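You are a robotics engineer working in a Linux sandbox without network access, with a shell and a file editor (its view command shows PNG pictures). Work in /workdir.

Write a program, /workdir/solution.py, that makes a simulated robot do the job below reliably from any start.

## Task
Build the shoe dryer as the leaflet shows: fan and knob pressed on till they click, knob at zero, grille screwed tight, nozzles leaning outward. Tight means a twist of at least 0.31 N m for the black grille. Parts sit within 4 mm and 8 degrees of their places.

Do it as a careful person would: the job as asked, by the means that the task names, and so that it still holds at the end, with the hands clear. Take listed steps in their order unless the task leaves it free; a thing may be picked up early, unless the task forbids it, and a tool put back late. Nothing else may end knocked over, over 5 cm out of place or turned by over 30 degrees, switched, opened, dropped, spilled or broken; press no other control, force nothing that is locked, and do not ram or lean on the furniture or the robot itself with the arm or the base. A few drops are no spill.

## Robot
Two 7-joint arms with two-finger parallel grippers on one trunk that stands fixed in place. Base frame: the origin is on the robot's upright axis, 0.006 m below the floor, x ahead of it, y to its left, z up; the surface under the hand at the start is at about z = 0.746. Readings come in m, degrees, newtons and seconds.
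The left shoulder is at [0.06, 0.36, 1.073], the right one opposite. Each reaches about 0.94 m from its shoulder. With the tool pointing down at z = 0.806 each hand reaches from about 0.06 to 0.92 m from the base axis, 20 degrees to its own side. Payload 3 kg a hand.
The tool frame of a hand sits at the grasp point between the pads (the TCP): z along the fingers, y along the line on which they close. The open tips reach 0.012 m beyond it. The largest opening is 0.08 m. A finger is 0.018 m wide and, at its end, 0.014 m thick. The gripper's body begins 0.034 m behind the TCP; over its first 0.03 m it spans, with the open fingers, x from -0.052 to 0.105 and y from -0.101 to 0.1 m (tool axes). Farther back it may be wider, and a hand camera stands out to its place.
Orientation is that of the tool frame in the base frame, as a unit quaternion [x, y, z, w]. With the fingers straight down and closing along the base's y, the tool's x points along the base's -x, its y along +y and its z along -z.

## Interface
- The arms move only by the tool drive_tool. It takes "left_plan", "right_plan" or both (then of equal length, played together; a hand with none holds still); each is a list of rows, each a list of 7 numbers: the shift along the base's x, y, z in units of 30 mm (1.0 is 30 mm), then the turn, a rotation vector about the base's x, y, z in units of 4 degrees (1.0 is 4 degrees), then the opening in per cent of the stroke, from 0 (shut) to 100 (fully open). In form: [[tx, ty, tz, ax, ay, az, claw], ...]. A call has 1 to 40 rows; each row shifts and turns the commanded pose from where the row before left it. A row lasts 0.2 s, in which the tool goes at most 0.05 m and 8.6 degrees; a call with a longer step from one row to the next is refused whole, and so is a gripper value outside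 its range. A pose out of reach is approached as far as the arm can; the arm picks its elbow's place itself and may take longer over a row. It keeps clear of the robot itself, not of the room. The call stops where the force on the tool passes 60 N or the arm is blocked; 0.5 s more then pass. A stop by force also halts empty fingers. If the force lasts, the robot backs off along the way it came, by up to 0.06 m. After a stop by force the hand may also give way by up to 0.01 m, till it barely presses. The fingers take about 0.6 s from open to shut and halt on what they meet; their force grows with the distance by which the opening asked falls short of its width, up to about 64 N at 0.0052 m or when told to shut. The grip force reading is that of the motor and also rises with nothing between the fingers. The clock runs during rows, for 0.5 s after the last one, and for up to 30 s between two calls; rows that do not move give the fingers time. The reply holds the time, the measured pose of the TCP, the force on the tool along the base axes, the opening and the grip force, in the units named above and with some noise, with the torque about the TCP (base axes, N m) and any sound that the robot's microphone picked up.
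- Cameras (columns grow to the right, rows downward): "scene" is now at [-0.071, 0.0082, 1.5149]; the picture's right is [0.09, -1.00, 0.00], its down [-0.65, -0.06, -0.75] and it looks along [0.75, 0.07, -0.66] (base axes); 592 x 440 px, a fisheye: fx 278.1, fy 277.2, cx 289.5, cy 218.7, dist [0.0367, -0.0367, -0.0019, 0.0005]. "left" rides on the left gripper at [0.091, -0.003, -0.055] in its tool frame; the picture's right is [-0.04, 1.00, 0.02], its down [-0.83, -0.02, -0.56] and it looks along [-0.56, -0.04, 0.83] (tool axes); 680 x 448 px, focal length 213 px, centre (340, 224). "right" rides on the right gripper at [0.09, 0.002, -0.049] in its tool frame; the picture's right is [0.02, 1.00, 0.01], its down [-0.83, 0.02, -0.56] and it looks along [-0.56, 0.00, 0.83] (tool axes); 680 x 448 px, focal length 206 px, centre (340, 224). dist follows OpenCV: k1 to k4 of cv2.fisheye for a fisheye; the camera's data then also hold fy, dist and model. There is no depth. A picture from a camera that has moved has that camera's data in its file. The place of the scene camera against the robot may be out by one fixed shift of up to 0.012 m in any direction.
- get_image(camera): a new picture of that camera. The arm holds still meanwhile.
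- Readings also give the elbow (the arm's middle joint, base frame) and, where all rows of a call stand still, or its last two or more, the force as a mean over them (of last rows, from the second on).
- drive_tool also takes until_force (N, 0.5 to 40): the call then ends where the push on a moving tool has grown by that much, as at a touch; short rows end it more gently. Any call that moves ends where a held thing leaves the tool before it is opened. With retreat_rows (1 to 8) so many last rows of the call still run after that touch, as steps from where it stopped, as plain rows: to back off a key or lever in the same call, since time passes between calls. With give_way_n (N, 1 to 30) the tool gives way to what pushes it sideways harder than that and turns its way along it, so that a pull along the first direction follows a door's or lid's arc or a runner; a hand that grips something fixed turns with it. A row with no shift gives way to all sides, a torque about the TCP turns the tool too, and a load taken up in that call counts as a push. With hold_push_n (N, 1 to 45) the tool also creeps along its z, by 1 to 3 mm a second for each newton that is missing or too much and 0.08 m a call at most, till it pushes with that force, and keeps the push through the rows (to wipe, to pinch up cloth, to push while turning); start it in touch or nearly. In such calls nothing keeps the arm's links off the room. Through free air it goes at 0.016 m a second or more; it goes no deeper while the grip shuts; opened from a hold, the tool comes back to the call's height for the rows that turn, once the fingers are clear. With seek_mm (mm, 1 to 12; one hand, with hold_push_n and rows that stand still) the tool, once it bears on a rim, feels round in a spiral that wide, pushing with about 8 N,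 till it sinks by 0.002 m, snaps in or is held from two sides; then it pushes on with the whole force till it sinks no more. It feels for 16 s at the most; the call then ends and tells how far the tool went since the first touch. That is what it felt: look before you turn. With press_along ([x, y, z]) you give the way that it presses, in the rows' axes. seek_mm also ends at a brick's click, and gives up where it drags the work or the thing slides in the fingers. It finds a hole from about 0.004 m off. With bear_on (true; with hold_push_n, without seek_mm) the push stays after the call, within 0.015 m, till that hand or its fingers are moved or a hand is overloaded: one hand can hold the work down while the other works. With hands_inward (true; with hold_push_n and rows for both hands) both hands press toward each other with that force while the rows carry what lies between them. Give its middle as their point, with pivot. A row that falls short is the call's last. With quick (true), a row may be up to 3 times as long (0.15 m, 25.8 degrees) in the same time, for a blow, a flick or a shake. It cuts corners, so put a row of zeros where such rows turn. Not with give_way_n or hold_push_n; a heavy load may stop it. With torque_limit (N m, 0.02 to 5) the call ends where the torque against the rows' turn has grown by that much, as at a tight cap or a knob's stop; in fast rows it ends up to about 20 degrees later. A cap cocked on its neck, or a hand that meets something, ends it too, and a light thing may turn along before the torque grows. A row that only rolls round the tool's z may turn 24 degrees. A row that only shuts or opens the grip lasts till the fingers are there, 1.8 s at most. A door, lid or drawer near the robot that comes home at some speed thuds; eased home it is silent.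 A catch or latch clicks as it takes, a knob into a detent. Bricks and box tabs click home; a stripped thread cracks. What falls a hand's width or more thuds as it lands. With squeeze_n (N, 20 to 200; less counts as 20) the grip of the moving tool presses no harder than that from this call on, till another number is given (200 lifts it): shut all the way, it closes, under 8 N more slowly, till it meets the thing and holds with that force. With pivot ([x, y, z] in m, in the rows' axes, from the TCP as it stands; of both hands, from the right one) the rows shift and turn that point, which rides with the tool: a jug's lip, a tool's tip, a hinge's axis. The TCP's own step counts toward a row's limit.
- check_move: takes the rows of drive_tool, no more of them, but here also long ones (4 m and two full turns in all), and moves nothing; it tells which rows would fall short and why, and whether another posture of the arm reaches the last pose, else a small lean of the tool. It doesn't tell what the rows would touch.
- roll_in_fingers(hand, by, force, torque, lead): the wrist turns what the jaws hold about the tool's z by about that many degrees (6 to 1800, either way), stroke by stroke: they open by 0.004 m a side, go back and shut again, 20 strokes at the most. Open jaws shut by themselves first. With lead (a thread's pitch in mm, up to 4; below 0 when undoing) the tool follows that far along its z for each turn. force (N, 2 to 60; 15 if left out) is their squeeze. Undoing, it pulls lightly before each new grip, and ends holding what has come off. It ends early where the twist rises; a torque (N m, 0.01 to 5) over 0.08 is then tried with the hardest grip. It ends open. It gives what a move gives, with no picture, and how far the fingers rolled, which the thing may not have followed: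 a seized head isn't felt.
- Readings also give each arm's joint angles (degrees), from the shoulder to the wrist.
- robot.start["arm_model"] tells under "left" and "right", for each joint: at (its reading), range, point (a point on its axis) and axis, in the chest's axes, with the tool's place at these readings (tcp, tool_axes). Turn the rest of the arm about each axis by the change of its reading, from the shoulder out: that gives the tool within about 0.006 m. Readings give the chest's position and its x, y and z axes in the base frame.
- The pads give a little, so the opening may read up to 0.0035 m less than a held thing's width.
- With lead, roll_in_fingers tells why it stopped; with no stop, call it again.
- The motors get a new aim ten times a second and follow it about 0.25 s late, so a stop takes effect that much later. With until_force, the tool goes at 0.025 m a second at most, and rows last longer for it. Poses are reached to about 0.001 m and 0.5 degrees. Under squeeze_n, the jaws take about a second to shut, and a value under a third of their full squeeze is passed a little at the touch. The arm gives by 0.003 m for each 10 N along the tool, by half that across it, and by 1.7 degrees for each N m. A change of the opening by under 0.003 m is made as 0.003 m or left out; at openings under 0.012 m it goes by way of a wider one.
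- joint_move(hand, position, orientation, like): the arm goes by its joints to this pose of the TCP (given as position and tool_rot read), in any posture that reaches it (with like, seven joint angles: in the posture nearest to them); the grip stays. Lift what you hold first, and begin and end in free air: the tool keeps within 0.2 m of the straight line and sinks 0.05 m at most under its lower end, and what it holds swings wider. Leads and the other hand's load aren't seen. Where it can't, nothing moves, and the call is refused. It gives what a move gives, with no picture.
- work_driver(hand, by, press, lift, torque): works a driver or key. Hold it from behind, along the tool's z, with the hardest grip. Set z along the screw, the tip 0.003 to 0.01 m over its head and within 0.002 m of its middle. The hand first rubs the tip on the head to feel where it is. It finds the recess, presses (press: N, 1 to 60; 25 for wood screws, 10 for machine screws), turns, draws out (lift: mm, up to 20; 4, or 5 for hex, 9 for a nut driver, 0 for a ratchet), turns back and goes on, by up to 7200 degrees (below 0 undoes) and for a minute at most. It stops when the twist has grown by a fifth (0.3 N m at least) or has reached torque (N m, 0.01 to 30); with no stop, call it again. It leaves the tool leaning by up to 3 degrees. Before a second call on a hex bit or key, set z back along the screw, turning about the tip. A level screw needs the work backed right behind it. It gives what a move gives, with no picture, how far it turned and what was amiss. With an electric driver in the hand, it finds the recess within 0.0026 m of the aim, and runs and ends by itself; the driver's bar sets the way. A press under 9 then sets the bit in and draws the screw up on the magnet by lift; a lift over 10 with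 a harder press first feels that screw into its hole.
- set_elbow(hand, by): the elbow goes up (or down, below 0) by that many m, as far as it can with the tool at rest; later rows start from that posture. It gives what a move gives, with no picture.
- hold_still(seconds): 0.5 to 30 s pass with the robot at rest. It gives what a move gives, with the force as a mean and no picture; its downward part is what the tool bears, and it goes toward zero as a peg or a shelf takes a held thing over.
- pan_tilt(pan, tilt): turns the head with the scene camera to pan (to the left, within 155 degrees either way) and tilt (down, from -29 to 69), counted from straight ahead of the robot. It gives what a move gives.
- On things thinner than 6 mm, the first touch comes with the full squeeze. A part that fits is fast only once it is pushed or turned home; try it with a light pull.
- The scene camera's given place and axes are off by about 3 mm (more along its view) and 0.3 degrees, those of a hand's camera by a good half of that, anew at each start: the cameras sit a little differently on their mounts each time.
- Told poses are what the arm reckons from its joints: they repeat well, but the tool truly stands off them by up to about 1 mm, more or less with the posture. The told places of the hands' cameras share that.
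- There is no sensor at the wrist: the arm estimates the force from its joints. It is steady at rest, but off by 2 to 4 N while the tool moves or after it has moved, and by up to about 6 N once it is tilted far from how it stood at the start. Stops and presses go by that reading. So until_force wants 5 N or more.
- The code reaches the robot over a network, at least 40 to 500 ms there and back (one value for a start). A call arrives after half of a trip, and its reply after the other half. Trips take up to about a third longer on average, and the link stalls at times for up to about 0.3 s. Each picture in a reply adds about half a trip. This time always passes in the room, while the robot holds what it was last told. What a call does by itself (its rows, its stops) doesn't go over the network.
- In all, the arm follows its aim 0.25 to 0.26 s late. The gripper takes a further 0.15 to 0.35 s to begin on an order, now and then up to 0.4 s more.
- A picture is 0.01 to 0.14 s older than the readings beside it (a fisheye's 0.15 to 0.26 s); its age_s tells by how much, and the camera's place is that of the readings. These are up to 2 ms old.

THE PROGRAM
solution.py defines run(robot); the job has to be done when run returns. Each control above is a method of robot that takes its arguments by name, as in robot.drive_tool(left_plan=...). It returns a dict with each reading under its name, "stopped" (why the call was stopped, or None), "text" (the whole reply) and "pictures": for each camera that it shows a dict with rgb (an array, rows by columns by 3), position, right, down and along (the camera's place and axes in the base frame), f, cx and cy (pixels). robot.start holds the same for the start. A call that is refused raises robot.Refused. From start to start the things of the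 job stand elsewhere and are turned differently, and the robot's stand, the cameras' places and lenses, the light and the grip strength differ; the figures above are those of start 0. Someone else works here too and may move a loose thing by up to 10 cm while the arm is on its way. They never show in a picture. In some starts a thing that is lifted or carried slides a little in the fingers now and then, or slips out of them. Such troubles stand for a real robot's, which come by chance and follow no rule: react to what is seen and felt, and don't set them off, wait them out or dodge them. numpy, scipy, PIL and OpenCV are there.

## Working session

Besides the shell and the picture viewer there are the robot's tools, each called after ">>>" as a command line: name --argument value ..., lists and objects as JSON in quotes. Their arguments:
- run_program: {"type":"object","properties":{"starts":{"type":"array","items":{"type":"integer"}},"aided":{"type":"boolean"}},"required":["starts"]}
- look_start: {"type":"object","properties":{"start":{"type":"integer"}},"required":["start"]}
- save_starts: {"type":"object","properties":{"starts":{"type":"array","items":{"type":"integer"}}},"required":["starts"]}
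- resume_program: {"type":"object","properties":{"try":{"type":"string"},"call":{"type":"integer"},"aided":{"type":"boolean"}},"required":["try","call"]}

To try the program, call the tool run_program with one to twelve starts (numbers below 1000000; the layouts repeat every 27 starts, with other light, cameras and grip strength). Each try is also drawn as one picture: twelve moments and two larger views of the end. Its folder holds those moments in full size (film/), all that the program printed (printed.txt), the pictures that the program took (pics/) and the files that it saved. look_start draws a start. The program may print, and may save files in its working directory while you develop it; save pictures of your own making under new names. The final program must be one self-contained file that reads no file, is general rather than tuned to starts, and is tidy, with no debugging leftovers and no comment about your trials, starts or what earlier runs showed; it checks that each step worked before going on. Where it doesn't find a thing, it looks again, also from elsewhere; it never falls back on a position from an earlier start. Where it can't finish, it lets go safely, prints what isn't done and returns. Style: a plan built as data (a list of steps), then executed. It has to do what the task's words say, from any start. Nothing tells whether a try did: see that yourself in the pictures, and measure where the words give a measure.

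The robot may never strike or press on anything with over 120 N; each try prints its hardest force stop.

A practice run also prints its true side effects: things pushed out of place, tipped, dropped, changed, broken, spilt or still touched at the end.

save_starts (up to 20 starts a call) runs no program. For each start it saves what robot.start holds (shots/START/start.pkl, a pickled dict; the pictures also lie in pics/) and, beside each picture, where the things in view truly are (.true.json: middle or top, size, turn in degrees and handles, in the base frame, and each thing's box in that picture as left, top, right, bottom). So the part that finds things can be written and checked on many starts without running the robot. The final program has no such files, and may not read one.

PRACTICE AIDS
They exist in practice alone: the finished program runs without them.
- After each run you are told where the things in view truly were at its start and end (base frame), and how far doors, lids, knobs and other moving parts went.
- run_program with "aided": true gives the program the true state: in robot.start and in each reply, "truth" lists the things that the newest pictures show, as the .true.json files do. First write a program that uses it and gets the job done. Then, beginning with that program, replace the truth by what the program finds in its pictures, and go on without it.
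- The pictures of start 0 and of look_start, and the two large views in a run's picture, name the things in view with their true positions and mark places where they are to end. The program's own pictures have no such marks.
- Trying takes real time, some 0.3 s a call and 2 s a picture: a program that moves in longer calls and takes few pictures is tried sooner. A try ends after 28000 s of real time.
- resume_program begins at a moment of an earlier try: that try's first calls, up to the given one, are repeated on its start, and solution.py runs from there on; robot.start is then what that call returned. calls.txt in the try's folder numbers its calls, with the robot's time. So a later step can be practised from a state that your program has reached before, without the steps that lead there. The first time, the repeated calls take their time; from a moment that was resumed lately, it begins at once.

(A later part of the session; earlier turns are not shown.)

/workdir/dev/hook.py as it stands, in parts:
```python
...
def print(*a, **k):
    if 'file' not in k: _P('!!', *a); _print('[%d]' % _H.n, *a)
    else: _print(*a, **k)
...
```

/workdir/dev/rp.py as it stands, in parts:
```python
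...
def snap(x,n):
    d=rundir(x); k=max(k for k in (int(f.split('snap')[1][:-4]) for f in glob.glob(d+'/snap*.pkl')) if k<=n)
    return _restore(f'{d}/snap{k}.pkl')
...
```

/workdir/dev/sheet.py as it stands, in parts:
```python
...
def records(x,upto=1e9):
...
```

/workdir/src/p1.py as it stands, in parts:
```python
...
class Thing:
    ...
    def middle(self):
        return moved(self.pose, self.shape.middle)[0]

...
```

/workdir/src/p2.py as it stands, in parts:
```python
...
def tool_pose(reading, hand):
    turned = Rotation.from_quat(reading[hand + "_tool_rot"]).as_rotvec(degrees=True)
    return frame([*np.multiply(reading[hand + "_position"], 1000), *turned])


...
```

```bash
cd /workdir && cat src/p2.py
```

```text
# -------------------------------------------------------------------------------------------------------- vision

HANDS = ("left", "right")


def tool_pose(reading, hand):
    turned = Rotation.from_quat(reading[hand + "_tool_rot"]).as_rotvec(degrees=True)
    return frame([*np.multiply(reading[hand + "_position"], 1000), *turned])


def gripper_faces(opening):
    """The fingers and the gripper's body in the tool frame, a little oversize: what they hide from a camera."""
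    finger = loft([oblong(-13, 13, 8, 29, -38), oblong(-12, 12, 12, 28, -20), oblong(-11, 11, 4, 18, -8),
                   oblong(-11, 11, 1.5, 18, -7), oblong(-11, 11, 1.5, 16, 14)]) + (0, opening / 2, 0)
    return np.concatenate([finger, finger * (-1, -1, 1), block(-21, 21, -102, 102, -70, -33)])


def ramp(value, start, end):
    return np.clip((value - start) / (end - start), 0, 1)


def closed(image, size):
    return cv2.morphologyEx(image, cv2.MORPH_CLOSE, np.ones((size, size)))


class View:
    """A picture of a hand camera. mounts holds for each camera how it truly sits against its told place."""

    def __init__(self, hand, picture, reading, mounts):
        self.hand, self.mounts, self.rgb = hand, mounts, np.asarray(picture["rgb"])
        axes = Rotation.from_matrix(np.transpose([picture[key] for key in ("right", "down", "along")]))
        self.told = frame([*np.multiply(picture["position"], 1000), *axes.as_rotvec(degrees=True)])
        self.focus, self.centre = picture["f"], np.array([picture["cx"], picture["cy"]]) - 0.5
        self.light = cv2.GaussianBlur((self.rgb.astype(np.float32) / 255) ** 2.2, (0, 0), 0.6)
        self.tool, self.opening = tool_pose(reading, hand), reading[hand + "_gripper_width"] * 1000
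        self.grippers = np.concatenate([moved(tool_pose(reading, h), gripper_faces(reading[h + "_gripper_width"] * 1000))
                                        for h in HANDS])

    @property
    def inward(self):
        """From the base frame to the camera's."""
        return inv(self.told @ self.mounts[self.hand])

    def pixel(self, points):
        return self.centre + self.focus * points[..., :2] / np.maximum(points[..., 2:], 0.1)

    def shows(self, points):
        return (abs(self.pixel(points) - self.centre) < self.centre - 4).all(-1) & (points[..., 2] > 15)

    def sample(self, image, points):
        column, row = np.moveaxis(np.clip(self.pixel(points) + 0.5, 0, 2 * self.centre).astype(int), -1, 0)
        return image[row, column]

    def visible(self, points, things):
        """Which of these points in the camera's frame neither the things nor the grippers hide."""
        seen = self.shows(points)
        if seen.any():
            faces = moved(self.inward, np.concatenate([self.grippers] + [moved(t.pose, t.shape.faces) for t in things]))
            spots, corners = self.pixel(points[seen]), self.pixel(faces)
            faces = faces[((corners.max(1) >= spots.min(0)) & (corners.min(1) <= spots.max(0))).all(1)]
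            cones = inv(faces[np.linalg.det(faces) < -1e-3]).astype(np.float32)
            rays = (points[seen] * (1 - 1.2 / norm(points[seen], axis=1, keepdims=True))).astype(np.float32)
            a, b, c = (rays @ cones[:, :, k].T for k in range(3))
            seen[seen] = ~((a > 0) & (b > 0) & (c > 0) & (a + b + c > 1)).any(1)
        return seen

    def covered(self, things):
        """The pixels that these things and the grippers take up."""
        mask = np.zeros(self.rgb.shape[:2], np.uint8)
        inward = self.inward
        for points in [*moved(inward, self.grippers), *(moved(inward @ t.pose, t.shape.corners) for t in things)]:
            if (points[:, 2] > 5).sum() > 2:
                cv2.fillConvexPoly(mask, cv2.convexHull(self.pixel(points[points[:, 2] > 5]).round().astype(np.int32)), 1)
        return cv2.dilate(mask, np.ones((3, 3))) > 0

    @cached_property
    def grain(self):
        shade = np.log(self.light.mean(2) + 0.002)
        return np.clip(cv2.GaussianBlur(shade, (0, 0), 1) - cv2.GaussianBlur(shade, (0, 0), 2.5), -0.012, 0.012)

    @cached_property
    def colours(self):
        """How well each pixel has each colour, with the fingers as white and the wood as the measure of brightness."""
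        image = np.log(cv2.GaussianBlur(self.rgb.astype(np.float32), (0, 0), 0.8) + 6)
        fingers = lattice(9, np.outer((-1, 1), self.opening / 2 + np.arange(17, 23)).ravel(), range(-28, -16))
        white = np.median(self.sample(image, moved(self.inward @ self.tool, fingers)), 0)
        red, green, blue = np.moveaxis(image - white, -1, 0)
        warm = red - blue
        wood = warm >= np.clip(0.12, *np.percentile(warm, (45, 85)))
        tint = max(0.12, np.median(warm[wood]))
        dark, pale = red - np.median(red[wood]), blue - np.median(blue[wood])
        plain = ramp(warm, 0.8 * tint + 0.02, 0.45 * tint + 0.02) * ramp(green - red, 0.25, 0.12)
        sunk = red - closed(red, 45)
        black = ramp(dark + 1.5 * sunk - 0.6 * plain, -0.7, -1.4) * ramp(green - red, 0.3, 0.15)
        printed = ramp(cv2.morphologyEx(green, cv2.MORPH_GRADIENT, np.ones((13, 13))), 0.2, 0.4)
        reddish = red - green - 0.1 * (green - blue)
        return {"teal": ramp(green - red, 0.15, 0.35) * ramp(blue - green - 0.5 * (green - red), 0.05, -0.05),
                "blue": ramp(blue - green, 0.08, 0.18) * ramp(blue - red, 0.2, 0.35),
                "orange": ramp(reddish, 0.28, 0.45),
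                "yellow": ramp(warm - tint, 0.25, 0.55) * ramp(reddish, 0.45, 0.3),
                "white": plain * ramp(pale, -0.3, 0.05),
                "paper": closed(plain * printed * ramp(pale, -0.1, 0.25), 21),
                "grey": plain * ramp(dark, -0.1, -0.35),
                "black": closed(black, 5)}


class Outline:
    """Points along the visible edges of a thing, and the edges that the picture has across each of them."""

    def __init__(self, thing, view, others, reach):
        shape, self.view = thing.shape, view
        pose = view.inward @ thing.pose
        ends = moved(pose, shape.edges)
        facing = np.einsum("ekj,ej->ek", shape.flanks @ pose[:3, :3].T, ends[:, 0]) < 0
        ends = ends[((facing[:, 0] != facing[:, 1]) | (shape.sharp & facing[:, 0])) & (ends[..., 2] > 15).all(1)]
        runs = view.pixel(ends[:, 1]) - view.pixel(ends[:, 0])
        lengths = np.clip(norm(runs, axis=1), 1e-9, 600)
        marks = np.arange(1, lengths.sum() - 1, max(2.5, lengths.sum() / 1500))
        edge = np.searchsorted(np.cumsum(lengths), marks)
        left = ((np.cumsum(lengths)[edge] - marks) / lengths[edge])[:, None]
        points = ends[edge, 0] * left + ends[edge, 1] * (1 - left)
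        seen = view.visible(points, [thing, *others])
        self.points, along = points[seen], runs[edge[seen]]
        if not len(self.points):
            return
        along /= norm(along, axis=1, keepdims=True)
        across = along[:, ::-1] * (1, -1)
        depth = self.points[:, 2:]
        self.slope = np.hstack([across, -(across * self.points[:, :2]).sum(1, keepdims=True) / depth]) * view.focus / depth
        self.zoom = view.focus / np.median(depth)
        self.reach = int(np.clip(reach * self.zoom + 3, 4, 40))
        steps = np.arange(-self.reach - 1, self.reach + 1.1, 0.5)
        lines = view.pixel(self.points)[:, None] + across[:, None] * steps[:, None]
        strips = [cv2.remap(view.light, (lines + k * along[:, None]).astype(np.float32), None, cv2.INTER_CUBIC,
                            borderMode=cv2.BORDER_REPLICATE) for k in (-1, 0, 1)]
        light = sum(strips) / 3
        rise = norm(light[:, 2:] - light[:, :-2], axis=2)
        before, here, after = rise[:, :-2], rise[:, 1:-1], rise[:, 2:]
        peak = (here >= before) & (here > after)
        askew = norm(strips[2] - strips[0], axis=2)[:, 2:-2] / 2
        contrast = (here - askew) / (abs(light[:, 2:-2]).mean(2) + 0.004) ** 0.7
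        self.strength = peak * np.sqrt(ramp(contrast, 0.03, 0.25))
        self.offset = steps[2:-2] + peak * 0.25 * (after - before) / np.maximum(2 * here - before - after, 1e-9)

    def motion(self, anchor):
        """Pixels that each point goes across its edge for each mm and degree of a change in the frame anchor."""
        to_anchor = inv(self.view.inward @ anchor)
        slope = self.slope @ to_anchor[:3, :3].T
        return np.hstack([slope, np.radians(np.cross(moved(to_anchor, self.points), slope))])

    def swelling(self, middle):
        """Pixels that each point goes across its edge as the thing grows about this middle."""
        return (self.slope * (self.points - moved(self.view.inward, middle))).sum(1, keepdims=True)

    def pull(self, expected, blur):
        """For each point, the weight of the picture's edges near the expected offset and their mean offset."""
        weights = self.strength * np.exp(-0.5 * ((self.offset - expected[:, None]) / blur) ** 2)
        total = weights.sum(1) + 1e-9
        return total / (total + 0.3), (weights * self.offset).sum(1) / total

    def merit(self, expected, blur):
        """How much edge each column of expected offsets meets."""
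        kernel = np.exp(-0.5 * (np.arange(-12, 13) / 2 / blur) ** 2)[None]
        response = np.minimum(cv2.filter2D(self.strength, -1, kernel, borderType=cv2.BORDER_CONSTANT), 1)
        response[:, [0, -1]] = 0
        index = np.clip(2 * (expected + self.reach) + 0.5, 0, response.shape[1] - 1).astype(int)
        return np.take_along_axis(response, index, 1).sum(0)


def outlines(thing, views, others, reach):
    found = [Outline(thing, view, others, reach) for view in views]
    return [outline for outline in found if len(outline.points) > 8]


def best_guess(lines, motions, spread):
    """The change within the spread that puts the outlines on the most edge, by a search that narrows down."""
    guesses, count = np.zeros((1, 6)), sum(map(len, motions))
    for width, brood, blur in ((1, 1500, 1.6), (0.4, 40, 1.3), (0.2, 30, 1), (0.08, 30, 0.7)):
        guesses = np.concatenate([guesses, np.repeat(guesses, brood, 0)])
        guesses[len(guesses) // (brood + 1):] += RANDOM.normal(0, width * spread, (len(guesses) // (brood + 1) * brood, 6))
        merit = sum(line.merit(motion @ guesses.T, blur) for line, motion in zip(lines, motions)) / count
        guesses = guesses[np.argsort(0.002 * ((guesses / spread) ** 2).sum(1) - merit)[:12]]
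    return guesses[0]


def least_squares(lines, motions, change, spread, prior, blurs):
    for blur in blurs:
        weights, offsets = np.hstack([line.pull(motion @ change, blur) for line, motion in zip(lines, motions)])
        rows = np.concatenate(motions)
        change = np.linalg.solve(rows.T * weights @ rows + np.diag(spread ** -2.0),
                                 rows.T @ (weights * offsets) + prior / spread ** 2)
    return change


def fit(thing, views, others, spread, anchor=None, search=True):
    """The thing with its edges laid on the pictures'. spread: how far it may be off, in the frame anchor."""
    anchor = shift(*thing.middle) if anchor is None else anchor
    spread, total = np.maximum(spread, 1e-3), np.zeros(6)
    fitted = Thing(thing.shape, thing.pose)
    for wide in (search, False):
        reach = 2.5 * (spread[:3].max() + np.radians(spread[3:].max()) * thing.shape.radius / 2)
        lines = outlines(fitted, views, others, reach if wide else 1)
        if not lines:
            break
        motions = [line.motion(anchor) for line in lines]
        change = best_guess(lines, motions, spread) if wide else np.zeros(6)
        motions = [np.hstack([motion, line.swelling(fitted.middle)]) for line, motion in zip(lines, motions)]
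        change = least_squares(lines, motions, np.append(change, 0), np.append(0.7 * spread, 0.3 / thing.shape.radius),
                               np.append(-total, 0), (1.2, 1, 0.8, 0.6, 0.5, 0.5))[:6]
        fitted.pose = anchor @ frame(change) @ inv(anchor) @ fitted.pose
        total += change
    return fitted


def likeness(thing, views, others, coloured=1):
    """From 0 to 1, how well the pictures show the thing; None where it is hidden. coloured: how much its colour counts."""
    lines = outlines(thing, views, others, 0)
    if sum(len(line.points) for line in lines) <= 0.3 * sum(len(line.points) for line in outlines(thing, views, [], 0)):
        return None
    edges = np.concatenate([(line.strength * np.exp(-line.offset ** 2 / max(1, line.zoom))).max(1) for line in lines])
    colour = [[0.5]]
    for view in (line.view for line in lines if coloured):
        points = moved(view.inward @ thing.pose, thing.shape.skin[:400])
        colour.append(view.sample(view.colours[thing.shape.kind.colour], points[view.visible(points, [thing, *others])]))
    return edges.mean() * (1 - coloured * ramp(np.concatenate(colour).mean(), 0.5, 0.05))


def marking(thing, views, others):
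    """How clearly the light and the dark marks of the thing are where they belong; 0 where they are hidden."""
    total = 0
    for view in views:
        pose = view.inward @ thing.pose
        points = moved(pose, np.array(thing.shape.kind.marks[:2]) * thing.shape.scale)
        seen = view.visible(points.reshape(-1, 3), [thing, *others]).reshape(2, -1)
        if seen.mean(1).min() > 0.5:
            light, dark = (np.log(view.sample(view.light[..., 1], p[s]) + 0.002).mean() for p, s in zip(points, seen))
            squarely = max(0, -pose[:3, 2] @ points[0, 0] / norm(points[0, 0]) - 0.2)
            total += (light - dark - 0.15) * squarely * min(1, (250 / points[0, 0, 2]) ** 2)
    return total


def ground_follows(part, before, after):
    """Whether the wood grain around the part's foot has moved with the camera from one view to the other."""
    ground = part.pose[:3, 3] * (1, 1, 0) + lattice(range(-60, 61), range(-60, 61), part.foot)
    old, new = (moved(view.inward, ground) for view in (before, after))
    bare = cv2.erode(np.uint8(~before.covered([part])), np.ones((13, 13))) > 0
    telling = (before.shows(old) & before.shows(new) & before.sample(bare, old) & before.sample(bare, new)
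               & (norm(before.pixel(old) - before.pixel(new), axis=1) > 2))
    if telling.sum() < 500:
        return False
    followed, stayed = (np.corrcoef(before.sample(before.grain, old[telling]), after.sample(after.grain, points[telling]))[0, 1]
                        for points in (old, new))
    return stayed < min(0.2, followed - 0.08)


def twins(thing, turns):
    return [thing] + [Thing(thing.shape, thing.pose @ thing.shape.about_middle(turn(*vector))) for vector in turns]


def as_marked(thing, views, others, bias):
    """The thing, turned so that its marks are where the pictures show them."""
    marks = thing.shape.kind.marks
    return max(twins(thing, marks[2]), key=lambda twin: marking(twin, views, others) + bias(twin)) if marks else thing


def calibrate(base, views, others):
    """The base with its true size and pose. Corrects the mounts of the cameras so that all views agree on it."""
    spread = np.array([3, 3, 3, 0.05, 0.05, 1, 0.03] + [2, 2, 3, 0.25, 0.25, 0.25] * 2)
    mounts = views[0].mounts
    for blurs in ((2.5, 2.5, 2, 2, 1.5, 1.5), (1.5, 1.2, 1, 1, 0.8, 0.8), (0.7, 0.6, 0.5, 0.5)):
        lines, motions = outlines(base, views, others, 5), []
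        for line in lines:
            motion = np.zeros((len(line.points), 19))
            motion[:, :7] = np.hstack([line.motion(base.pose), line.swelling(base.pose[:3, 3])])
            first = 7 + 6 * HANDS.index(line.view.hand)
            motion[:, first:first + 6] = -line.motion(inv(line.view.inward))
            motions.append(motion)
        level = np.degrees(np.cross((0, 0, 1), base.pose[2, :3]))
        prior = np.concatenate([np.zeros(3), level, [0], *(way(mounts[hand], np.eye(4)) for hand in HANDS)])
        change = least_squares(lines, motions, np.zeros(19), spread, prior, blurs)
        base = Thing(Shape("base", base.shape.scale * (1 + change[6])), base.pose @ frame(change[:6]))
        for hand, correction in zip(HANDS, change[7:].reshape(2, 6)):
            mounts[hand] = mounts[hand] @ frame(correction)
    return base


def sightings(shape, views, known, area, levels, tumbled=False):
    """Poses over the area and on one of the levels at which all views show the shape's colour, the best first."""
    plain = ("white", "paper", "grey", "black")
    confusing = [t for t in known if t.shape.kind.colour in (plain if shape.kind.colour in plain else shape.kind.colour)]
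    evidence = []
    for view in views:
        colour = view.colours[shape.kind.colour]
        weight = np.where(view.covered(known), colour, 1) * ~view.covered(confusing)
        weight[[0, -1]] = weight[:, [0, -1]] = 0
        evidence.append(np.dstack([colour * weight, weight]))

    def filled(points):
        total = sum(view.sample(image, moved(view.inward, points.reshape(-1, 3))) for view, image in zip(views, evidence))
        return ((total[:, 0] / (total[:, 1] + 0.5)) ** 3).reshape(points.shape[:-1])

    def dropped(poses, level):
        poses[:, 2, 3] = level - (poses[:, 2, :3] @ shape.corners.T).min(1)
        return poses, filled(moved(poses, shape.core)).mean(1) - filled(moved(poses, shape.halo)).mean(1)

    count, kept, brood = 1440, 24, 12
    seeds = lattice(*(np.arange(low, high, 7) for low, high in area), min(levels) + np.array([15, 40, 75]))
    chance = filled(seeds) ** 2 + 1e-12
    seeds = seeds[RANDOM.choice(len(seeds), count, p=chance / chance.sum())]
    rests = RANDOM.normal(0, 90, (count, 3)) if tumbled else np.resize(shape.kind.rests, (count, 3))
    poses = shift(*seeds.T) @ turn(z=shape.kind.swing * RANDOM.uniform(-1, 1, count)) @ turn(*rests.T) @ shift(*-shape.middle)
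    level = RANDOM.choice(levels, count)
    poses, merit = dropped(poses, level)
    best = merit.reshape(-1, kept).argmax(0) * kept + np.arange(kept)
    poses, level = poses[best], np.repeat(level[best], brood)
    for width in (1, 1, 0.7, 0.5, 0.35, 0.25, 0.15):
        spread = width * np.array([shape.radius / 7, shape.radius / 7, 0, 20 * tumbled, 20 * tumbled, 25])
        changes = RANDOM.normal(0, spread, (kept, brood, 6))
        changes[:, 0] = 0
        middles = shift(*moved(poses, shape.middle[None]).T).swapaxes(0, 1)
        poses, merit = dropped((middles @ frame(changes) @ inv(middles) @ poses[:, None]).reshape(-1, 4, 4), level)
        best = merit.reshape(kept, brood).argmax(1) + brood * np.arange(kept)
        poses, merit = poses[best], merit[best]
    found = []
    for k in np.argsort(-merit):
        body = moved(poses[k], shape.core)
        if merit[k] > max(0.03, 0.4 * merit.max()) and all(
                cKDTree(moved(t.pose, shape.skin[:1500])).query(body)[0].mean() > shape.radius / 12 for t in found):
            found.append(Thing(shape, poses[k]))
    return found


def levelled(thing):
    """The thing tipped about its middle into the nearest way in which it rests on a table."""
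    ups = turn(*np.transpose(thing.shape.kind.rests))[:, 2, :3] @ thing.pose[:3, :3].T
    up = max((*ups, *-ups), key=lambda axis: axis[2])
    tip = np.cross(up, (0, 0, 1))
    tip *= angle(up, np.eye(3)[2]) / (norm(tip) + 1e-12) * (up[2] > 0.98)
    return Thing(thing.shape, shift(*thing.middle) @ turn(*tip) @ shift(*-thing.middle) @ thing.pose)


def recognise(guess, views, others, spread):
    """The best fit near a guess, of all the turns in which the thing looks alike, and its likeness."""
    shape = guess.shape
    views = sorted((v for v in views if v.shows(moved(v.inward, guess.middle))[0]),
                   key=lambda v: norm(v.told[:3, 3] - guess.middle))[:5]
    others = [t for t in others if norm(t.middle - guess.middle) < t.shape.radius + shape.radius + 120]

    def best_of(things):
        return max(((likeness(thing, views, others) or 0, thing) for thing in things), key=lambda pair: pair[0])

    first = fit(guess, views, others, spread)
    thing = best_of([first] + [fit(twin, views, others, spread) for twin in twins(first, shape.kind.alike)])[1]
    thing = as_marked(thing, views, others, lambda twin: 0.2 * twin.pose[2, 2])
    score, thing = best_of([thing, fit(thing, views, others, np.divide(spread, 2))])
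    flat_score, flat = best_of([fit(levelled(thing), views, others, (1, 1, 1, 0, 0, 3), search=False)])
    tipped = norm(way(thing.pose, flat.pose)[3:5]) > 3.5 and score > flat_score + 0.04
    return (score, thing) if tipped else (max(score, flat_score), flat)
```

```bash
cd /workdir && cat dev/hook.py dev/build.sh dev/lg.sh dev/ed.py; sed -n 1,80p dev/rp.py; cat dev/v.py; ls runs | tail -14; df -h /workdir | tail -1
```

```text
# ---- dev hook
import pickle as _pk, time as _tm, sys as _sys, traceback as _tb, os as _os
np.set_printoptions(suppress=True, linewidth=200, precision=1)
class _H:
    n = 0; log = None; rec = None; truth = []; job = None; t = 0; resume = None; last = None
def _P(*a):
    if _H.log is None: _H.log = open('log.txt', 'w')
    print(*a, file=_H.log, flush=True)
def _tn(n): return {'long duct': 'long white', 'short duct': 'short black', 'nozzle': 'teal nozzle'}.get(n, n)
def _err(t):
    c = [x for x in _H.truth or [] if _tn(t.shape.name) in x['name']]
    if not c: return ''
    x = min(c, key=lambda x: norm(np.array(x['centre']) * 1000 - t.middle))
    yaw = np.degrees(np.arctan2(t.pose[1, 0], t.pose[0, 0])); per = {'fan': 30, 'filter': 1e-3, 'cartridge': 1e-3, 'grille': 180, 'long duct': 180, 'short duct': 180}.get(t.shape.name, 360)
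    return 'err %s yaw %.0f tilt %.1f/%d' % (t.middle - np.array(x['centre']) * 1000, (yaw - x['yaw'] + per / 2) % per - per / 2, angle(t.pose[:3, 2], np.array([0, 0, 1])), x['tilt'])
class _Rec:
    def __init__(s, robot):
        s.r = robot; s.start = robot.start; s.Refused = robot.Refused; s.f = open('rec.pkl', 'wb'); _pk.dump((_H.n, 'start', {}, dict(robot.start)), s.f)
    def __getattr__(s, name):
        def f(**k):
            st = [fr.name for fr in _tb.extract_stack()[:-2] if not fr.name.startswith(('_', '<')) and fr.name not in ('play', 'run', 'carry_out', 'main')]
            try: o = getattr(s.r, name)(**k)
            except s.Refused as e:
                _H.n += 1; _P(_H.n, 'REFUSED', name, e); _pk.dump((_H.n, name, k, str(e)), s.f); raise
            _H.n += 1; _pk.dump((_H.n, name, k, dict(o)), s.f); s.f.flush()
            if name == 'get_image': _H.truth = o.get('truth'); _P(' ', _H.n, 'img', k['camera'], '/'.join(st[-3:])); return o
            h = k.get('hand') or ('left' if 'left_plan' in k else 'right'); rows = np.array(k.get(h + '_plan', [[0] * 7]))
            if h + '_position' not in o: _P(' ', _H.n, name, o['text']); return o
            _H.t = o['time_s']; T = tool_pose(o, h)
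            extra = [l for l in o['text'].split('\n') if l and not l.startswith(('time_s', 'left_', 'right_', 'chest', 'head')) and 'joints allow' not in l]
            _P(' ', _H.n, 't%.0f' % _H.t, h[0].upper(), '/'.join(st[-3:]), name[:5] * (name != 'drive_tool'), len(rows), rows[:, :3].sum(0) * 30, *[f'{a}={b}' for a, b in k.items() if 'plan' not in a and a != 'press_along'],
               '->', T[:3, 3], 'F', np.array(o[h + '_contact_force']), 'Tz', o[h + '_torque'][2], 'w%.1f' % (o[h + '_gripper_width'] * 1000), 'E%.0f' % norm(links(h, posture(h, T)[0])[0][:3, 3] - np.array(o[h + '_elbow']) * 1000), *[e[:130] for e in extra])
            return o
        return f
def _wrap(cls, name, before=None, after=None):
    if not hasattr(cls, name): return
    old = getattr(cls, name)
    def _f(self, *a, **k):
        c = before(self, *a, **k) if before else None
        r = old(self, *a, **k)
        if after: after(self, r, c, *a, **k)
        return r
    setattr(cls, name, _f)
_lk = likeness
def likeness(thing, *a, **k):
    r = _lk(thing, *a, **k); _H.prev, _H.last = _H.last, r
    return r
def _snap(self, step, setbacks):
    _H.job = self; robot = self.rig.robot; self.rig.robot = None; g = self.grips; self.grips = {}
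    _pk.dump(_plain((self, RANDOM.bit_generator.state)), open(f'snap{_H.n}.pkl', 'wb')); self.rig.robot = robot; self.grips = g
    _P('== STEP', step.name, setbacks, 'call', _H.n, 't', _H.t, 'cpu %.0f' % _tm.process_time())
def _plain(o, memo=None):
    import io
    class P(_pk.Pickler):
        def persistent_id(s, x):
            if isinstance(x, type) and globals().get(x.__name__) is x and x.__module__ == Job.__module__: return ('cls', x.__name__)
            if isinstance(x, Kind): return ('kind', [k for k in KINDS if KINDS[k] is x][0])
    b = io.BytesIO(); P(b).dump(o); return b.getvalue()
def _restore(path):
    import io
    class U(_pk.Unpickler):
        def persistent_load(s, p): return globals()[p[1]] if p[0] == 'cls' else KINDS[p[1]]
    job, state = U(io.BytesIO(_pk.load(open(path, 'rb')))).load(); RANDOM.bit_generator.state = state
    return job
_wrap(Job, 'prepare', _snap)
def _route(self, r, c, step, *a, **k):
    if r: _P('  ROUTE', r[0].shape.name, r[0].middle, *['%s %s g%d lean%.0f' % (m.action, m.hand, m.grip, angle((m.place @ self.grips[r[0].shape.name].poses[m.grip])[:3, 2], DOWN[:3, 2])) for m in r[1]])
_wrap(Job, 'route', None, _route)
_wrap(Job, 'follow_held', lambda s, *a, **k: s.held.pose.copy(), lambda s, r, c, *a, **k: _P('      held', s.held.shape.name, _H.prev and round(float(_H.prev), 2), _H.last and round(float(_H.last), 2), way(c, s.held.pose), _err(s.carried)))
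_wrap(Scene, 'follow', lambda s, t, *a, **k: t.pose.copy(), lambda s, r, c, t, *a, **k: _P('      follow', t.shape.name, _H.last and round(float(_H.last), 2), way(c, t.pose), _err(t), '' if r else 'LOST'))
_wrap(Scene, 'search', None, lambda s, r, c, shape, *a, **k: _P('      search', shape.name, r and (r.middle, _err(r))))
_wrap(Scene, 'survey', None, lambda s, r, c: _P('  SURVEY scale %.4f table %.1f' % (s.base.shape.scale, s.table), *[way(np.eye(4), m) for m in s.rig.mounts.values()], s.missing()))
_wrap(Job, 'gauge', None, lambda s, r, c, step, hand, part: _P('      gauge %.1f' % (part.foot - s.scene.seat(step)[2, 3])))
_wrap(Rig, 'lower', None, lambda s, r, c, *a, **k: _P('      short %.1f' % r))
_print = print
def print(*a, **k):
    if 'file' not in k: _P('!!', *a); _print('[%d]' % _H.n, *a)
    else: _print(*a, **k)
_run = run
def run(robot):
    if _H.resume:
        _H.n = int(_H.resume.split('snap')[1][:-4]); job = _restore(_H.resume); init = Job.__init__
        def again(self, r):
            init(self, r); fresh = self.__dict__.copy(); self.__dict__.update(job.__dict__)
            for part in ('rig', 'scene'):
                for key, v in fresh[part].__dict__.items(): getattr(self, part).__dict__.setdefault(key, v)
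            self.rig.robot = r
        Job.__init__ = again
    _run(_Rec(robot))
    print('time', _H.t, 'cpu %.0f' % _tm.process_time())
#!/bin/sh
cd /workdir; cat src/p[0-9].py > dev/main.py
if [ "$1" = final ]; then cp dev/main.py solution.py; elif [ -n "$1" ]; then cat dev/main.py dev/hook.py > solution.py; [ "$1" != hook ] && cat dev/$1.py >> solution.py; fi; true
#!/bin/bash
# lg.sh RUN_START FROM TO [grep -v pattern]
d=$(ls -d /workdir/runs/${1/_/_start} | tail -1)
awk -v a=$2 -v b=$3 '/^ +[0-9]+ /{n=$1} n>=a&&n<=b' $d/log.txt | grep -Ev "${4:-ZZZ}" | sed -E 's/ +/ /g; s/\[ /[/g; s/ \]/]/g; s/stopped in row ([0-9]+) \((right|left) hand\): /STOP\1 /; s/the force on the tool changed by as much as was asked.*/force/' | cut -c1-${W:-190}
def ed(f,*pairs):
    f='/workdir/src/'+f+'.py' if '/' not in f else f
    s=open(f).read()
    for a,b in zip(pairs[::2],pairs[1::2]):
        assert s.count(a)==1,(s.count(a),a)
        s=s.replace(a,b)
    open(f,'w').write(s)
def between(f,a,b,new):
    f='/workdir/src/'+f+'.py'; s=open(f).read(); assert s.count(a)==1,(s.count(a),a)
    i=s.index(a); j=s.index(b,i+1) if b else len(s)
    open(f,'w').write(s[:i]+new+s[j:])
"""replay helpers: job=replay('014_10',snap,upto) runs the current code on recorded replies"""
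import os; os.environ['OMP_NUM_THREADS']='1'; os.environ['OPENBLAS_NUM_THREADS']='1'
import sys,glob,time,pickle
from sheet import *
exec(compile(open('/workdir/dev/main.py').read(),'/workdir/dev/main.py','exec'))
exec(open('/workdir/dev/hook.py').read().split("_lk = likeness")[0])
_s=open('/workdir/dev/hook.py').read(); exec(_s[_s.index('def _restore'):_s.index("_wrap(Job, 'prepare'")])
np.set_printoptions(precision=2)
def snap(x,n):
    d=rundir(x); k=max(k for k in (int(f.split('snap')[1][:-4]) for f in glob.glob(d+'/snap*.pkl')) if k<=n)
    return _restore(f'{d}/snap{k}.pkl')
def view(R,n,job):
    name,k,o,st=R[n]; v=View(k['camera'],o['pictures'][k['camera']],st,job.rig.mounts); v.truth=o.get('truth'); return v
def true_thing(v,shape,near):
    c=[x for x in v.truth if _tn(shape.name) in x['name']]; x=min(c,key=lambda x:norm(np.array(x['centre'])*1000-near))
    return Thing(shape,shift(*np.array(x['centre'])*1000)@turn(z=x['yaw'])@shift(*-shape.middle))
def draw(v,things,z=1,crop=None,size=300,others=None,pad=12):
    lo=np.zeros(2,int); m=gam(v.rgb,.7)
    if crop is not None:
        uv=v.pixel(moved(v.inward@crop.pose,crop.shape.corners)); lo=np.clip(uv.min(0)-pad,0,[650,420]).astype(int); hi=np.clip(uv.max(0)+pad,lo+20,[680,448]).astype(int)
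        m=m[lo[1]:hi[1],lo[0]:hi[0]]; z=size/max(hi-lo)
    m=cv2.resize(m,None,fx=z,fy=z,interpolation=cv2.INTER_CUBIC)
    for t in things:
        o=Outline(t,v,[x for x in (others or things) if x is not t],0)
        for q in (v.pixel(o.points)-lo+.5)*z-.5: cv2.circle(m,tuple(np.round(q).astype(int).tolist()),0 if z<2.5 else 1,(255,0,0) if t.shape.name!='knob' else (0,0,255),-1)
    return m
"""v.py RUN CALL... : contact sheet of pictures; -z crop zoom"""
import sys,glob,cv2,numpy as np
from sheet import *
a=sys.argv[1:]; z='-z' in a; a=[x for x in a if x!='-z']; ims=[]; lab=[]
for x in a:
    if '_' in x: R=records(x); continue
    name,k,o,_=R[int(x)]; m=gam(np.asarray(o['pictures'][k['camera']]['rgb']),.75)
    ims.append(up(m[130:370,200:480],2) if z else m); lab.append(x)
sheet(ims,min(len(ims),3 if z else 2),'a',lab)
020_start19
020_start8
021_start0
021_start1
021_start10
021_start13
021_start19
021_start2
021_start22
021_start24
021_start4
021_start5
021_start6
021_start9
/dev/vda        252G  9.9G   72G  13% /
```

```bash
cd /workdir/dev && W=230 ./lg.sh 021_0 570 590; echo ------; W=230 ./lg.sh 021_9 698 712; for s in 0 1 10 13 19 2 22 24 4 5 6 9; do echo "== $s"; grep -h '^!!' ../runs/021_start$s/log.txt | cut -c1-130 | head -6; done
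```

```text
 570 t927 L carry/travel/drive 6 [-25.3 49.2 11.3] -> [521.5 206.7 981.3] F [-2.4 -0.6 -5.] Tz 0.11 w37.3 E7 stops so far: 4, the hardest at 77 N
 571 t928 L travel/reach/drive 1 [-0. 0.1 -3.8] -> [521.2 206.8 977.7] F [-1.9 0.2 -2.7] Tz 0.22 w37.3 E5 stops so far: 4, the hardest at 77 N
 572 img left insert/watch/look
 held long duct 0.74 0.77 [-0.1 -0.1 -0. 0.4 -0. 0.5] err [0.1 -0.3 0.7] yaw 1 tilt 0.2/0
 follow base 0.49 [-0.2 -0. -0.1 0. 0. 0.] err [0.1 0. 1.4] yaw 0 tilt 0.0/0 
 573 t929 L insert/reach/drive 2 [-0.1 -0. -17.2] -> [521.3 206.9 960.] F [-2.8 -0.2 -1.3] Tz 0.09 w37.0 E1 stops so far: 4, the hardest at 77 N
 574 img left insert/watch/look
 held long duct 0.76 0.79 [-0.3 -0.2 -0. 0.3 -0. 0.4] err [0.1 0.1 0.2] yaw -0 tilt 0.3/1
 follow base 0.53 [-0.1 -0.2 -0. -0. 0. 0.] err [0. -0.2 1.4] yaw 0 tilt 0.0/0 
 575 t932 L insert/lower/drive 7 [0.1 -0.1 -33.6] until_force=6 -> [521.8 206.5 934.2] F [-2. -1. -1.] Tz 0.1 w37.0 E8 stops so far: 4, the hardest at 77 N STOP7 force
 short 7.5
 576 t933 L release/lift_off/grip 1 [0. 0. 0.] -> [521.7 206.7 934.2] F [-1.9 -0.8 -0.7] Tz 0.11 w47.2 E8 stops so far: 4, the hardest at 77 N
 577 t935 L release/lift_off/drive 4 [-0.1 0.2 42.7] -> [521.6 207. 976.7] F [-3.9 0.2 -3.3] Tz 0.11 w47.2 E5 stops so far: 4, the hardest at 77 N
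 578 img left gauge/watch/look
 follow base 0.55 [-0.1 0.1 -0.1 0. 0. -0.] err [-0. -0.1 1.3] yaw 0 tilt 0.0/0 
 follow long duct 0.79 [0.2 -0.2 0.1 0.4 0.2 -1.7] err [-0.5 -0.1 -0.] yaw -2 tilt 0.4/0 
 gauge 0.0
== STEP second long duct 0 call 578 t 935.0 cpu 95
!! second long duct: no hand can bring the part to its seat
== STEP second long duct 1 call 578 t 935.0 cpu 106
 579 t949 L fly/travel/drive 6 [-93.2 26.6 79.8] -> [427.5 233.8 1056.8] F [-1. -1.6 -2.4] Tz -0.02 w47.2 E75 stops so far: 4, the hardest at 77 N
 580 t952 L fly/travel/drive 8 [-88.2 76.5 33.3] -> [340.4 310.6 1089.5] F [1.4 0.1 -0.3] Tz 0.0 w47.2 E201 stops so far: 4, the hardest at 77 N
 581 t953 L fly/travel/raise_elbow set_e 1 [0 0 0] hand=left by=0.048867359254202714 -> [340.5 310.5 1089.6] F [1.3 0.9 -1.] Tz 0.01 w47.2 E67 stops so far: 4, the hardest at 77 N
 582 t955 R fly/travel/drive 7 [-39.7 32.2 -25.6] -> [300.4 -277.8 1064.3] F [0. 0.8 -0.8] Tz 0.01 w79.9 E152 stops so far: 4, the hardest at 77 N
 583 t957 R fly/travel/raise_elbow set_e 1 [0 0 0] hand=right by=0.029388297417792728 -> [299.9 -277.8 1064.5] F [-0.3 -0.3 -0.2] Tz 0.02 w79.9 E58 stops so far: 4, the hardest at 77 N
 584 t960 R fly/travel/drive 8 [-45. 30.2 -38.8] -> [267.1 -256.9 1033.2] F [-0.5 -0.4 -0.6] Tz 0.0 w79.9 E143 the right forearm leant on something, up to 174 N hardest press of base, trunk or arm so far: 159 N stops so far: 5, th
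!! second long duct: the right arm stopped: STOP8 the arm was blocked (forearm on something outside); the commanded pose is now the measured one
== STEP second long duct 2 call 584 t 959.9 cpu 106
 585 t962 R fly/travel/drive 2 [-43.5 9. -11.5] -> [266.6 -260.2 1036.6] F [-0.2 0.9 -1.2] Tz -0.05 w79.9 E136 the right forearm leant on something, up to 159 N hardest press of base, trunk or arm so far: 159 N stops so far: 6, th
!! second long duct: the right arm stopped: STOP1 the arm was blocked (forearm on something outside); the commanded pose is now the measured one
== STEP second long duct 3 call 585 t 962.1 cpu 106
 586 t965 R fly/travel/drive 2 [-16.8 11.5 -11.1] -> [265.9 -266. 1030.1] F [-1.7 -0.4 -0.5] Tz 0.09 w79.9 E147 the right forearm leant on something, up to 141 N hardest press of base, trunk or arm so far: 159 N stops so far: 7, t
!! second long duct: the right arm stopped: STOP2 the arm was blocked; the commanded pose is now the measured one
== STEP second long duct 4 call 586 t 964.9 cpu 107
 587 t967 R fly/travel/drive 2 [-37.8 17.2 -8.6] -> [266.5 -270.8 1028.2] F [-1. -0.1 -0.8] Tz -0.02 w79.9 E149 the right forearm leant on something, up to 120 N hardest press of base, trunk or arm so far: 159 N stops so far: 8, t
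!! second long duct: the right arm stopped: STOP1 the arm was blocked (forearm on something outside); the commanded pose is now the measured one
== STEP second long duct 5 call 587 t 967.1 cpu 107
 588 t969 R fly/travel/drive 2 [-16. 22.2 -5.6] -> [264.4 -274.5 1021.8] F [0.6 -0.2 0.3] Tz 0.02 w79.9 E150 the right forearm leant on something, up to 110 N hardest press of base, trunk or arm so far: 159 N stops so far: 9, the 
!! second long duct: the right arm stopped: STOP1 the arm was blocked (forearm on something outside); the commanded pose is now the measured one
== STEP second long duct 6 call 588 t 969.0 cpu 107
 589 t972 R fly/travel/drive 2 [-15.6 25.6 -1.4] -> [263.9 -276. 1020.2] F [-0.6 -1.3 -0.8] Tz -0.12 w79.9 E150 the right forearm leant on something, up to 81 N hardest press of base, trunk or arm so far: 159 N stops so far: 10, t
!! second long duct: the right arm stopped: STOP1 the arm was blocked (forearm on something outside); the commanded pose is now the measured one
 590 t972 R fly/travel/drive 11 [76.1 -34. 69.8] -> [263.9 -276.3 1020.4] F [-0.5 0.1 -0.9] Tz -0.09 w79.9 E150 the right forearm leant on something, up to 71 N hardest press of base, trunk or arm so far: 159 N stops so far: 11, t
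!! withdrawing: the right arm stopped: STOP1 the arm was blocked (forearm on something outside); the commanded pose is now the measured one
!! Not done: second long duct, first high nozzle, second high nozzle, first short duct, second short duct, first low nozzle, second low nozzle
!! time 972.5 cpu 107
------
 698 t1034 R approach/reach/drive 1 [-0.2 0. -0.2] -> [446.5 143.5 794.5] F [-0.8 0.1 2.4] Tz -0.11 w45.1 E39 stops so far: 2, the hardest at 66 N
 699 t1035 R approach/reach/drive 1 [-0.2 0.1 -0.1] -> [446.1 144.3 793.5] F [-0.6 -1. 1.5] Tz -0.08 w45.1 E40 stops so far: 2, the hardest at 66 N
 700 t1037 R approach/lower/drive 6 [-0.1 -0.1 -26.7] until_force=6 -> [445.7 144.2 767.6] F [-2.2 -0.5 1.9] Tz 0.07 w45.1 E39 stops so far: 2, the hardest at 66 N
 short 0.5
 701 img right approach/watch/look
 follow short duct 0.52 [0.2 -0.2 0.1 0.1 0. 0.2] err [-0.5 0.6 -0.4] yaw 1 tilt 90.0/90 
 702 t1040 R take_hold/close_on/grip 1 [0. 0. 0.] -> [445.8 144.1 767.3] F [0.1 0.8 1.] Tz -0.1 w36.0 E39 stops so far: 2, the hardest at 66 N
 703 img right pick/watch/look
 held short duct 0.5 0.53 [0.5 0.1 0.2 -0. -0. 0.2] err [-0.2 0.2 -0.2] yaw 0 tilt 90.0/90
 704 t1042 R pick/drive 3 [0. 0.2 16.] -> [445.7 144. 783.1] F [-0.2 -0.4 2.] Tz -0.1 w36.0 E39 stops so far: 2, the hardest at 66 N
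 705 img right pick/watch/look
 held short duct 0.52 0.52 [0.1 -0.1 0.1 0. -0. 0.] err [-0.1 0.1 -0.5] yaw 0 tilt 90.1/90
 706 t1044 R carry/travel/drive 6 [-0.1 -0.1 133.9] -> [445.3 143.8 894.7] F [0.4 -0.2 0.6] Tz -0.07 w36.0 E37 right hand out of reach, approached as far as the arm can: row 6 (row 6: the arm would meet the other arm; short by 0.0
 707 t1045 R carry/travel/drive 16 [-9.4 -105.4 22.4] -> [445.4 143.9 894.6] F [0.5 -0.3 0.6] Tz -0.06 w36.0 E37 right hand out of reach, approached as far as the arm can: row 1 (row 1: the arm would meet the other arm; short by 0
 708 t1046 R carry/travel/drive 32 [5.3 -188.4 70.2] -> [445.4 143.9 894.6] F [0.5 -0.3 0.5] Tz -0.06 w36.0 E37 right hand out of reach, approached as far as the arm can: row 1 (row 1: the arm would meet the other arm; short by 0.
 709 t1051 R travel/reach/drive 15 [5.3 -188.4 70.2] -> [450. -5.6 952.2] F [2.2 1.3 -0.4] Tz 0.0 w36.0 E347 the right forearm leant on something, up to 34 N hardest press of base, trunk or arm so far: 33 N stops so far: 3, the ha
!! second short duct: the right arm stopped: STOP14 the arm was blocked (forearm on something outside); the commanded pose is now the measured one
== STEP second short duct 4 call 709 t 1051.4 cpu 89
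 710 t1054 R carry/travel/drive 11 [-58.8 171. -24.4] -> [422.1 109.9 945.3] F [2.6 -0.9 -1.5] Tz 0.17 w36.0 E452 right hand out of reach, approached as far as the arm can: row 7 (row 7: joint 2, 7 at its end (1 is at the shoulder
 711 t1055 R carry/travel/raise_elbow set_e 1 [0 0 0] hand=right by=0.33623302576868924 -> [422. 109.7 945.4] F [0.9 1.4 -1.8] Tz 0.2 w36.0 E441 right hand out of reach, approached as far as the arm can: row 1 hardest press of bas
 712 t1056 R carry/travel/drive 15 [-91.9 111.9 -96.6] -> [420.1 110.7 945.6] F [2.8 0.4 -0.1] Tz 0.19 w36.0 E452 right hand out of reach, approached as far as the arm can: row 1 (row 1: joint 2, 7 at its end (1 is at the shoulder
== 0
!! fan: the fan is not where it was
!! first long duct: the part does not go in
!! first long duct: the long duct is not where it was
!! second long duct: no hand can bring the part to its seat
!! second long duct: the right arm stopped: stopped in row 8 (right hand): the arm was blocked (forearm on something outside); the
!! second long duct: the right arm stopped: stopped in row 1 (right hand): the arm was blocked (forearm on something outside); the
== 1
!! knob: the nozzle is not where it was
!! knob: no hand can bring the part to its seat
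!! knob: no hand can bring the part to its seat
!! knob: no hand can bring the part to its seat
!! knob: no hand can bring the part to its seat
!! knob: no hand can bring the part to its seat
== 10
!! fan: the fan is not where it was
!! first high nozzle: the fingers met something on the way down
!! first high nozzle: the fingers met something on the way down
!! first high nozzle: the fingers met something on the way down
!! first high nozzle: the fingers met something on the way down
!! first high nozzle: the fingers met something on the way down
== 13
!! first high nozzle: the fingers met something on the way down
!! first high nozzle: the long duct is not where it was
!! second long duct: the fingers met something on the way down
!! second high nozzle: the fingers did not close on the part
!! first short duct: the short duct is not where it was
!! first short duct: the part has left the fingers
== 19
!! second short duct: the short duct is not where it was
!! second low nozzle: the short duct is not where it was
!! first short duct: the part does not go in
!! first short duct: the right arm stopped: stopped in row 3 (right hand): the arm was blocked; the commanded pose is now the meas
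!! The shoe dryer is built.
!! time 1367.7 cpu 101
== 2
!! first long duct: the fingers met something on the way down
!! first high nozzle: the nozzle is not where it was
!! first high nozzle: the fingers met something on the way down
!! first high nozzle: the fingers met something on the way down
!! first high nozzle: the fingers met something on the way down
!! first high nozzle: the fingers met something on the way down
== 22
!! first cartridge: the cartridge is not where it was
!! first short duct: the part does not go in
!! first short duct: the short duct is not where it was
!! second short duct: no hand can bring the part to its seat
!! second short duct: no hand can bring the part to its seat
!! second short duct: no hand can bring the part to its seat
== 24
!! fan: the fan is not where it was
!! fan: the fan is not where it was
!! fan: the fan is not where it was
!! fan: the fan is not where it was
!! fan: the fan is not where it was
!! fan: the fan is not where it was
== 4
!! second cartridge: the cartridge is turned another way than it seemed
!! second cartridge: the cartridge is turned another way than it seemed
!! second cartridge: the cartridge is turned another way than it seemed
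!! second cartridge: the cartridge is turned another way than it seemed
!! second cartridge: the cartridge is turned another way than it seemed
!! second cartridge: the cartridge is turned another way than it seemed
== 5
!! grille: no hand can bring the part to its seat
!! second high nozzle: the fingers met something on the way down
!! second high nozzle: the fingers met something on the way down
!! The shoe dryer is built.
!! time 1284.1 cpu 92
== 6
!! first long duct: the fingers met something on the way down
!! first high nozzle: the fingers met something on the way down
!! first high nozzle: the right arm stopped: stopped in row 7 (right hand): the force on the tool passed its limit at 85 N (the re
!! first high nozzle: the fingers met something on the way down
!! second short duct: the part does not go in
!! first low nozzle: the nozzle is not where it was
== 9
!! first short duct: the part does not go in
!! second short duct: the left arm stopped: stopped in row 1 (left hand): the force on the tool passed its limit at 66 N (the read
!! second short duct: the fingers met something on the way down
!! second short duct: no hand can bring the part to its seat
!! second short duct: the right arm stopped: stopped in row 14 (right hand): the arm was blocked (forearm on something outside); t
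!! first short duct: the part does not go in
```

```bash
cd /workdir/dev && cat sheet.py | head -40; cat > /tmp/a.py <<'E'
from rp import *
R=records('021_0')
for n in range(580,587):
    name,k,o,st=R[n]; print(n,np.array(st['right_position'])*1000,st['right_joint angles'],np.array(st['right_elbow'])*1000, tool_pose(st,'right')[:3,2], tool_pose(st,'right')[:3,0])
print(R[584][2]['text'])
j=snap('021_0',578); print(j.concern, j.scene.base.middle,[ (t.shape.name,t.middle.round()) for t in j.scene.loose])
R=records('021_9')
for n in range(706,711):
    name,k,o,st=R[n]; print(n,np.array(st['right_position'])*1000,st['right_joint angles'],np.array(st['right_elbow'])*1000)
E
python3 - < /tmp/a.py; ls ../runs/021_start0 | grep -v snap
```

```text
import sys,pickle,numpy as np,cv2
def sheet(ims,cols,out,labels=None):
    h=max(i.shape[0] for i in ims); w=max(i.shape[1] for i in ims)
    rows=(len(ims)+cols-1)//cols
    W=np.zeros((rows*h,cols*w,3),np.uint8)
    for k,m in enumerate(ims):
        if m.ndim==2: m=np.dstack([m]*3)
        y,x=k//cols*h,k%cols*w
        W[y:y+m.shape[0],x:x+m.shape[1]]=m
        if labels: cv2.putText(W,str(labels[k]),(x+3,y+14),0,.5,(255,255,0),1)
    cv2.imwrite('/workdir/view/'+out+'.png',W[...,::-1])
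def up(m,s): return cv2.resize(m,None,fx=s,fy=s,interpolation=cv2.INTER_CUBIC)
def gam(m,g=.6): return (255*(m/255.)**g).astype(np.uint8)
def L(f): return pickle.load(open(f,'rb'))
def rundir(x):
    import glob
    return sorted(glob.glob('/workdir/runs/'+x.replace('_','_start')))[-1]
def records(x,upto=1e9):
    f=open(rundir(x)+'/rec.pkl','rb'); out={}; state={}
    while 1:
        try: n,name,k,o=pickle.load(f)
        except Exception: break
        if n>upto: break
        if isinstance(o,dict): state={**state,**o}
        out[n]=(name,k,o,state)
    return out
580 [ 340.1 -310.2 1090. ] [29.2, -53.4, -16.2, 158.6, -13.6, 73.9, 23.3] [-109.  -481.  1324.9] [ 0. -0. -1.] [-1.  0. -0.]
581 [ 340.1 -309.9 1090.1] [29.2, -53.4, -16.2, 158.6, -13.6, 73.9, 23.3] [-109.  -481.  1324.9] [ 0. -0. -1.] [-1.  0. -0.]
582 [ 300.4 -277.8 1064.3] [42.5, -64.1, -24.9, 165.9, -17.5, 74.5, -12.9] [-102.2 -556.  1277.9] [-0.02  0.1  -0.99] [-0.67 -0.74 -0.06]
583 [ 299.9 -277.8 1064.5] [25.8, -59.9, -10.0, 166.6, -3.2, 71.6, -26.4] [-142.8 -473.8 1302. ] [-0.01  0.1  -0.99] [-0.67 -0.74 -0.06]
584 [ 267.1 -256.9 1033.2] [42.2, -70.8, -24.5, 173.9, -14.7, 71.8, -53.3] [-119.9 -568.9 1247.9] [-0.03  0.17 -0.99] [ 0.   -0.99 -0.17]
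585 [ 266.6 -260.2 1036.6] [40.5, -70.9, -22.8, 173.7, -13.2, 72.2, -51.8] [-127.  -562.  1247.8] [-0.03  0.16 -0.99] [-0.05 -0.99 -0.16]
586 [ 265.9 -266.  1030.1] [41.9, -71.7, -25.5, 174.1, -17.3, 73.7, -48.8] [-122.1 -571.  1243. ] [-0.04  0.13 -0.99] [-0.07 -0.99 -0.13]
time_s: 959.9
left_position: [0.3412, 0.3112, 1.0889]
left_tool_rot: [0.002, 1.0, -0.003, -0.002]
left_contact_force: [-0.9, 0.8, -1.6]
left_torque: [-0.35, -0.02, 0.05]
left_gripper_width: 0.0472
left_gripper_force: 0.0
left_joint angles: [-4.4, -52.2, 12.3, 158.6, 10.4, 73.3, 0.0]
left_elbow: [-0.1378, 0.327, 1.3297]
right_position: [0.2671, -0.2569, 1.0332]
right_tool_rot: [0.707, -0.702, -0.071, -0.047]
right_contact_force: [-0.5, -0.4, -0.6]
right_torque: [0.01, -0.14, 0.0]
right_gripper_width: 0.0799
right_gripper_force: 0.0
right_joint angles: [42.2, -70.8, -24.5, 173.9, -14.7, 71.8, -53.3]
right_elbow: [-0.1199, -0.5689, 1.2479]
right joints allow a turn about the tool's z of: [240.0, -190.0]
the right forearm leant on something, up to 174 N
chest position: [0.0006, 0.0016, 1.073]
chest axes: [[1.0, 0.0, -0.0008], [0.0, 1.0, -0.0015], [0.0008, 0.0015, 1.0]]
head pan, tilt: [5.0, 41.0]
hardest press of base, trunk or arm so far: 159 N
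stops so far: 5, the hardest at 77 N
stopped in row 8 (right hand): the arm was blocked (forearm on something outside); the commanded pose is now the measured one
[ 208.83 -209.82  778.58] [603.97 126.9  787.35] [('nozzle', array([748., 327., 805.])), ('nozzle', array([753., 441., 804.])), ('nozzle', array([831., 437., 804.])), ('nozzle', array([825., 324., 805.])), ('short duct', array([ 719., -310.,  793.])), ('short duct', array([ 732., -188.,  793.])), ('long duct', array([ 209., -210.,  779.]))]
706 [445.3 143.8 894.7] [45.5, 30.6, 17.7, 107.0, -60.6, 60.0, -53.9] [ 202.  -179.1 1304.9]
707 [445.4 143.9 894.6] [45.5, 30.6, 17.7, 107.0, -60.7, 59.9, -53.9] [ 202.  -179.1 1304.9]
708 [445.4 143.9 894.6] [45.5, 30.6, 17.7, 107.0, -60.7, 59.9, -53.9] [ 202.  -179.1 1304.9]
709 [450.   -5.6 952.2] [-53.6, 62.5, 82.9, 140.8, -89.0, 27.3, -155.7] [ 295.  -541.1 1209.8]
710 [422.1 109.9 945.3] [-33.5, 98.8, 92.1, 125.2, -90.3, 62.1, -208.9] [ 365.9 -464.  1027.9]
calls.txt
film
film.png
log.txt
pics
printed.txt
rec.pkl
solution.py
```

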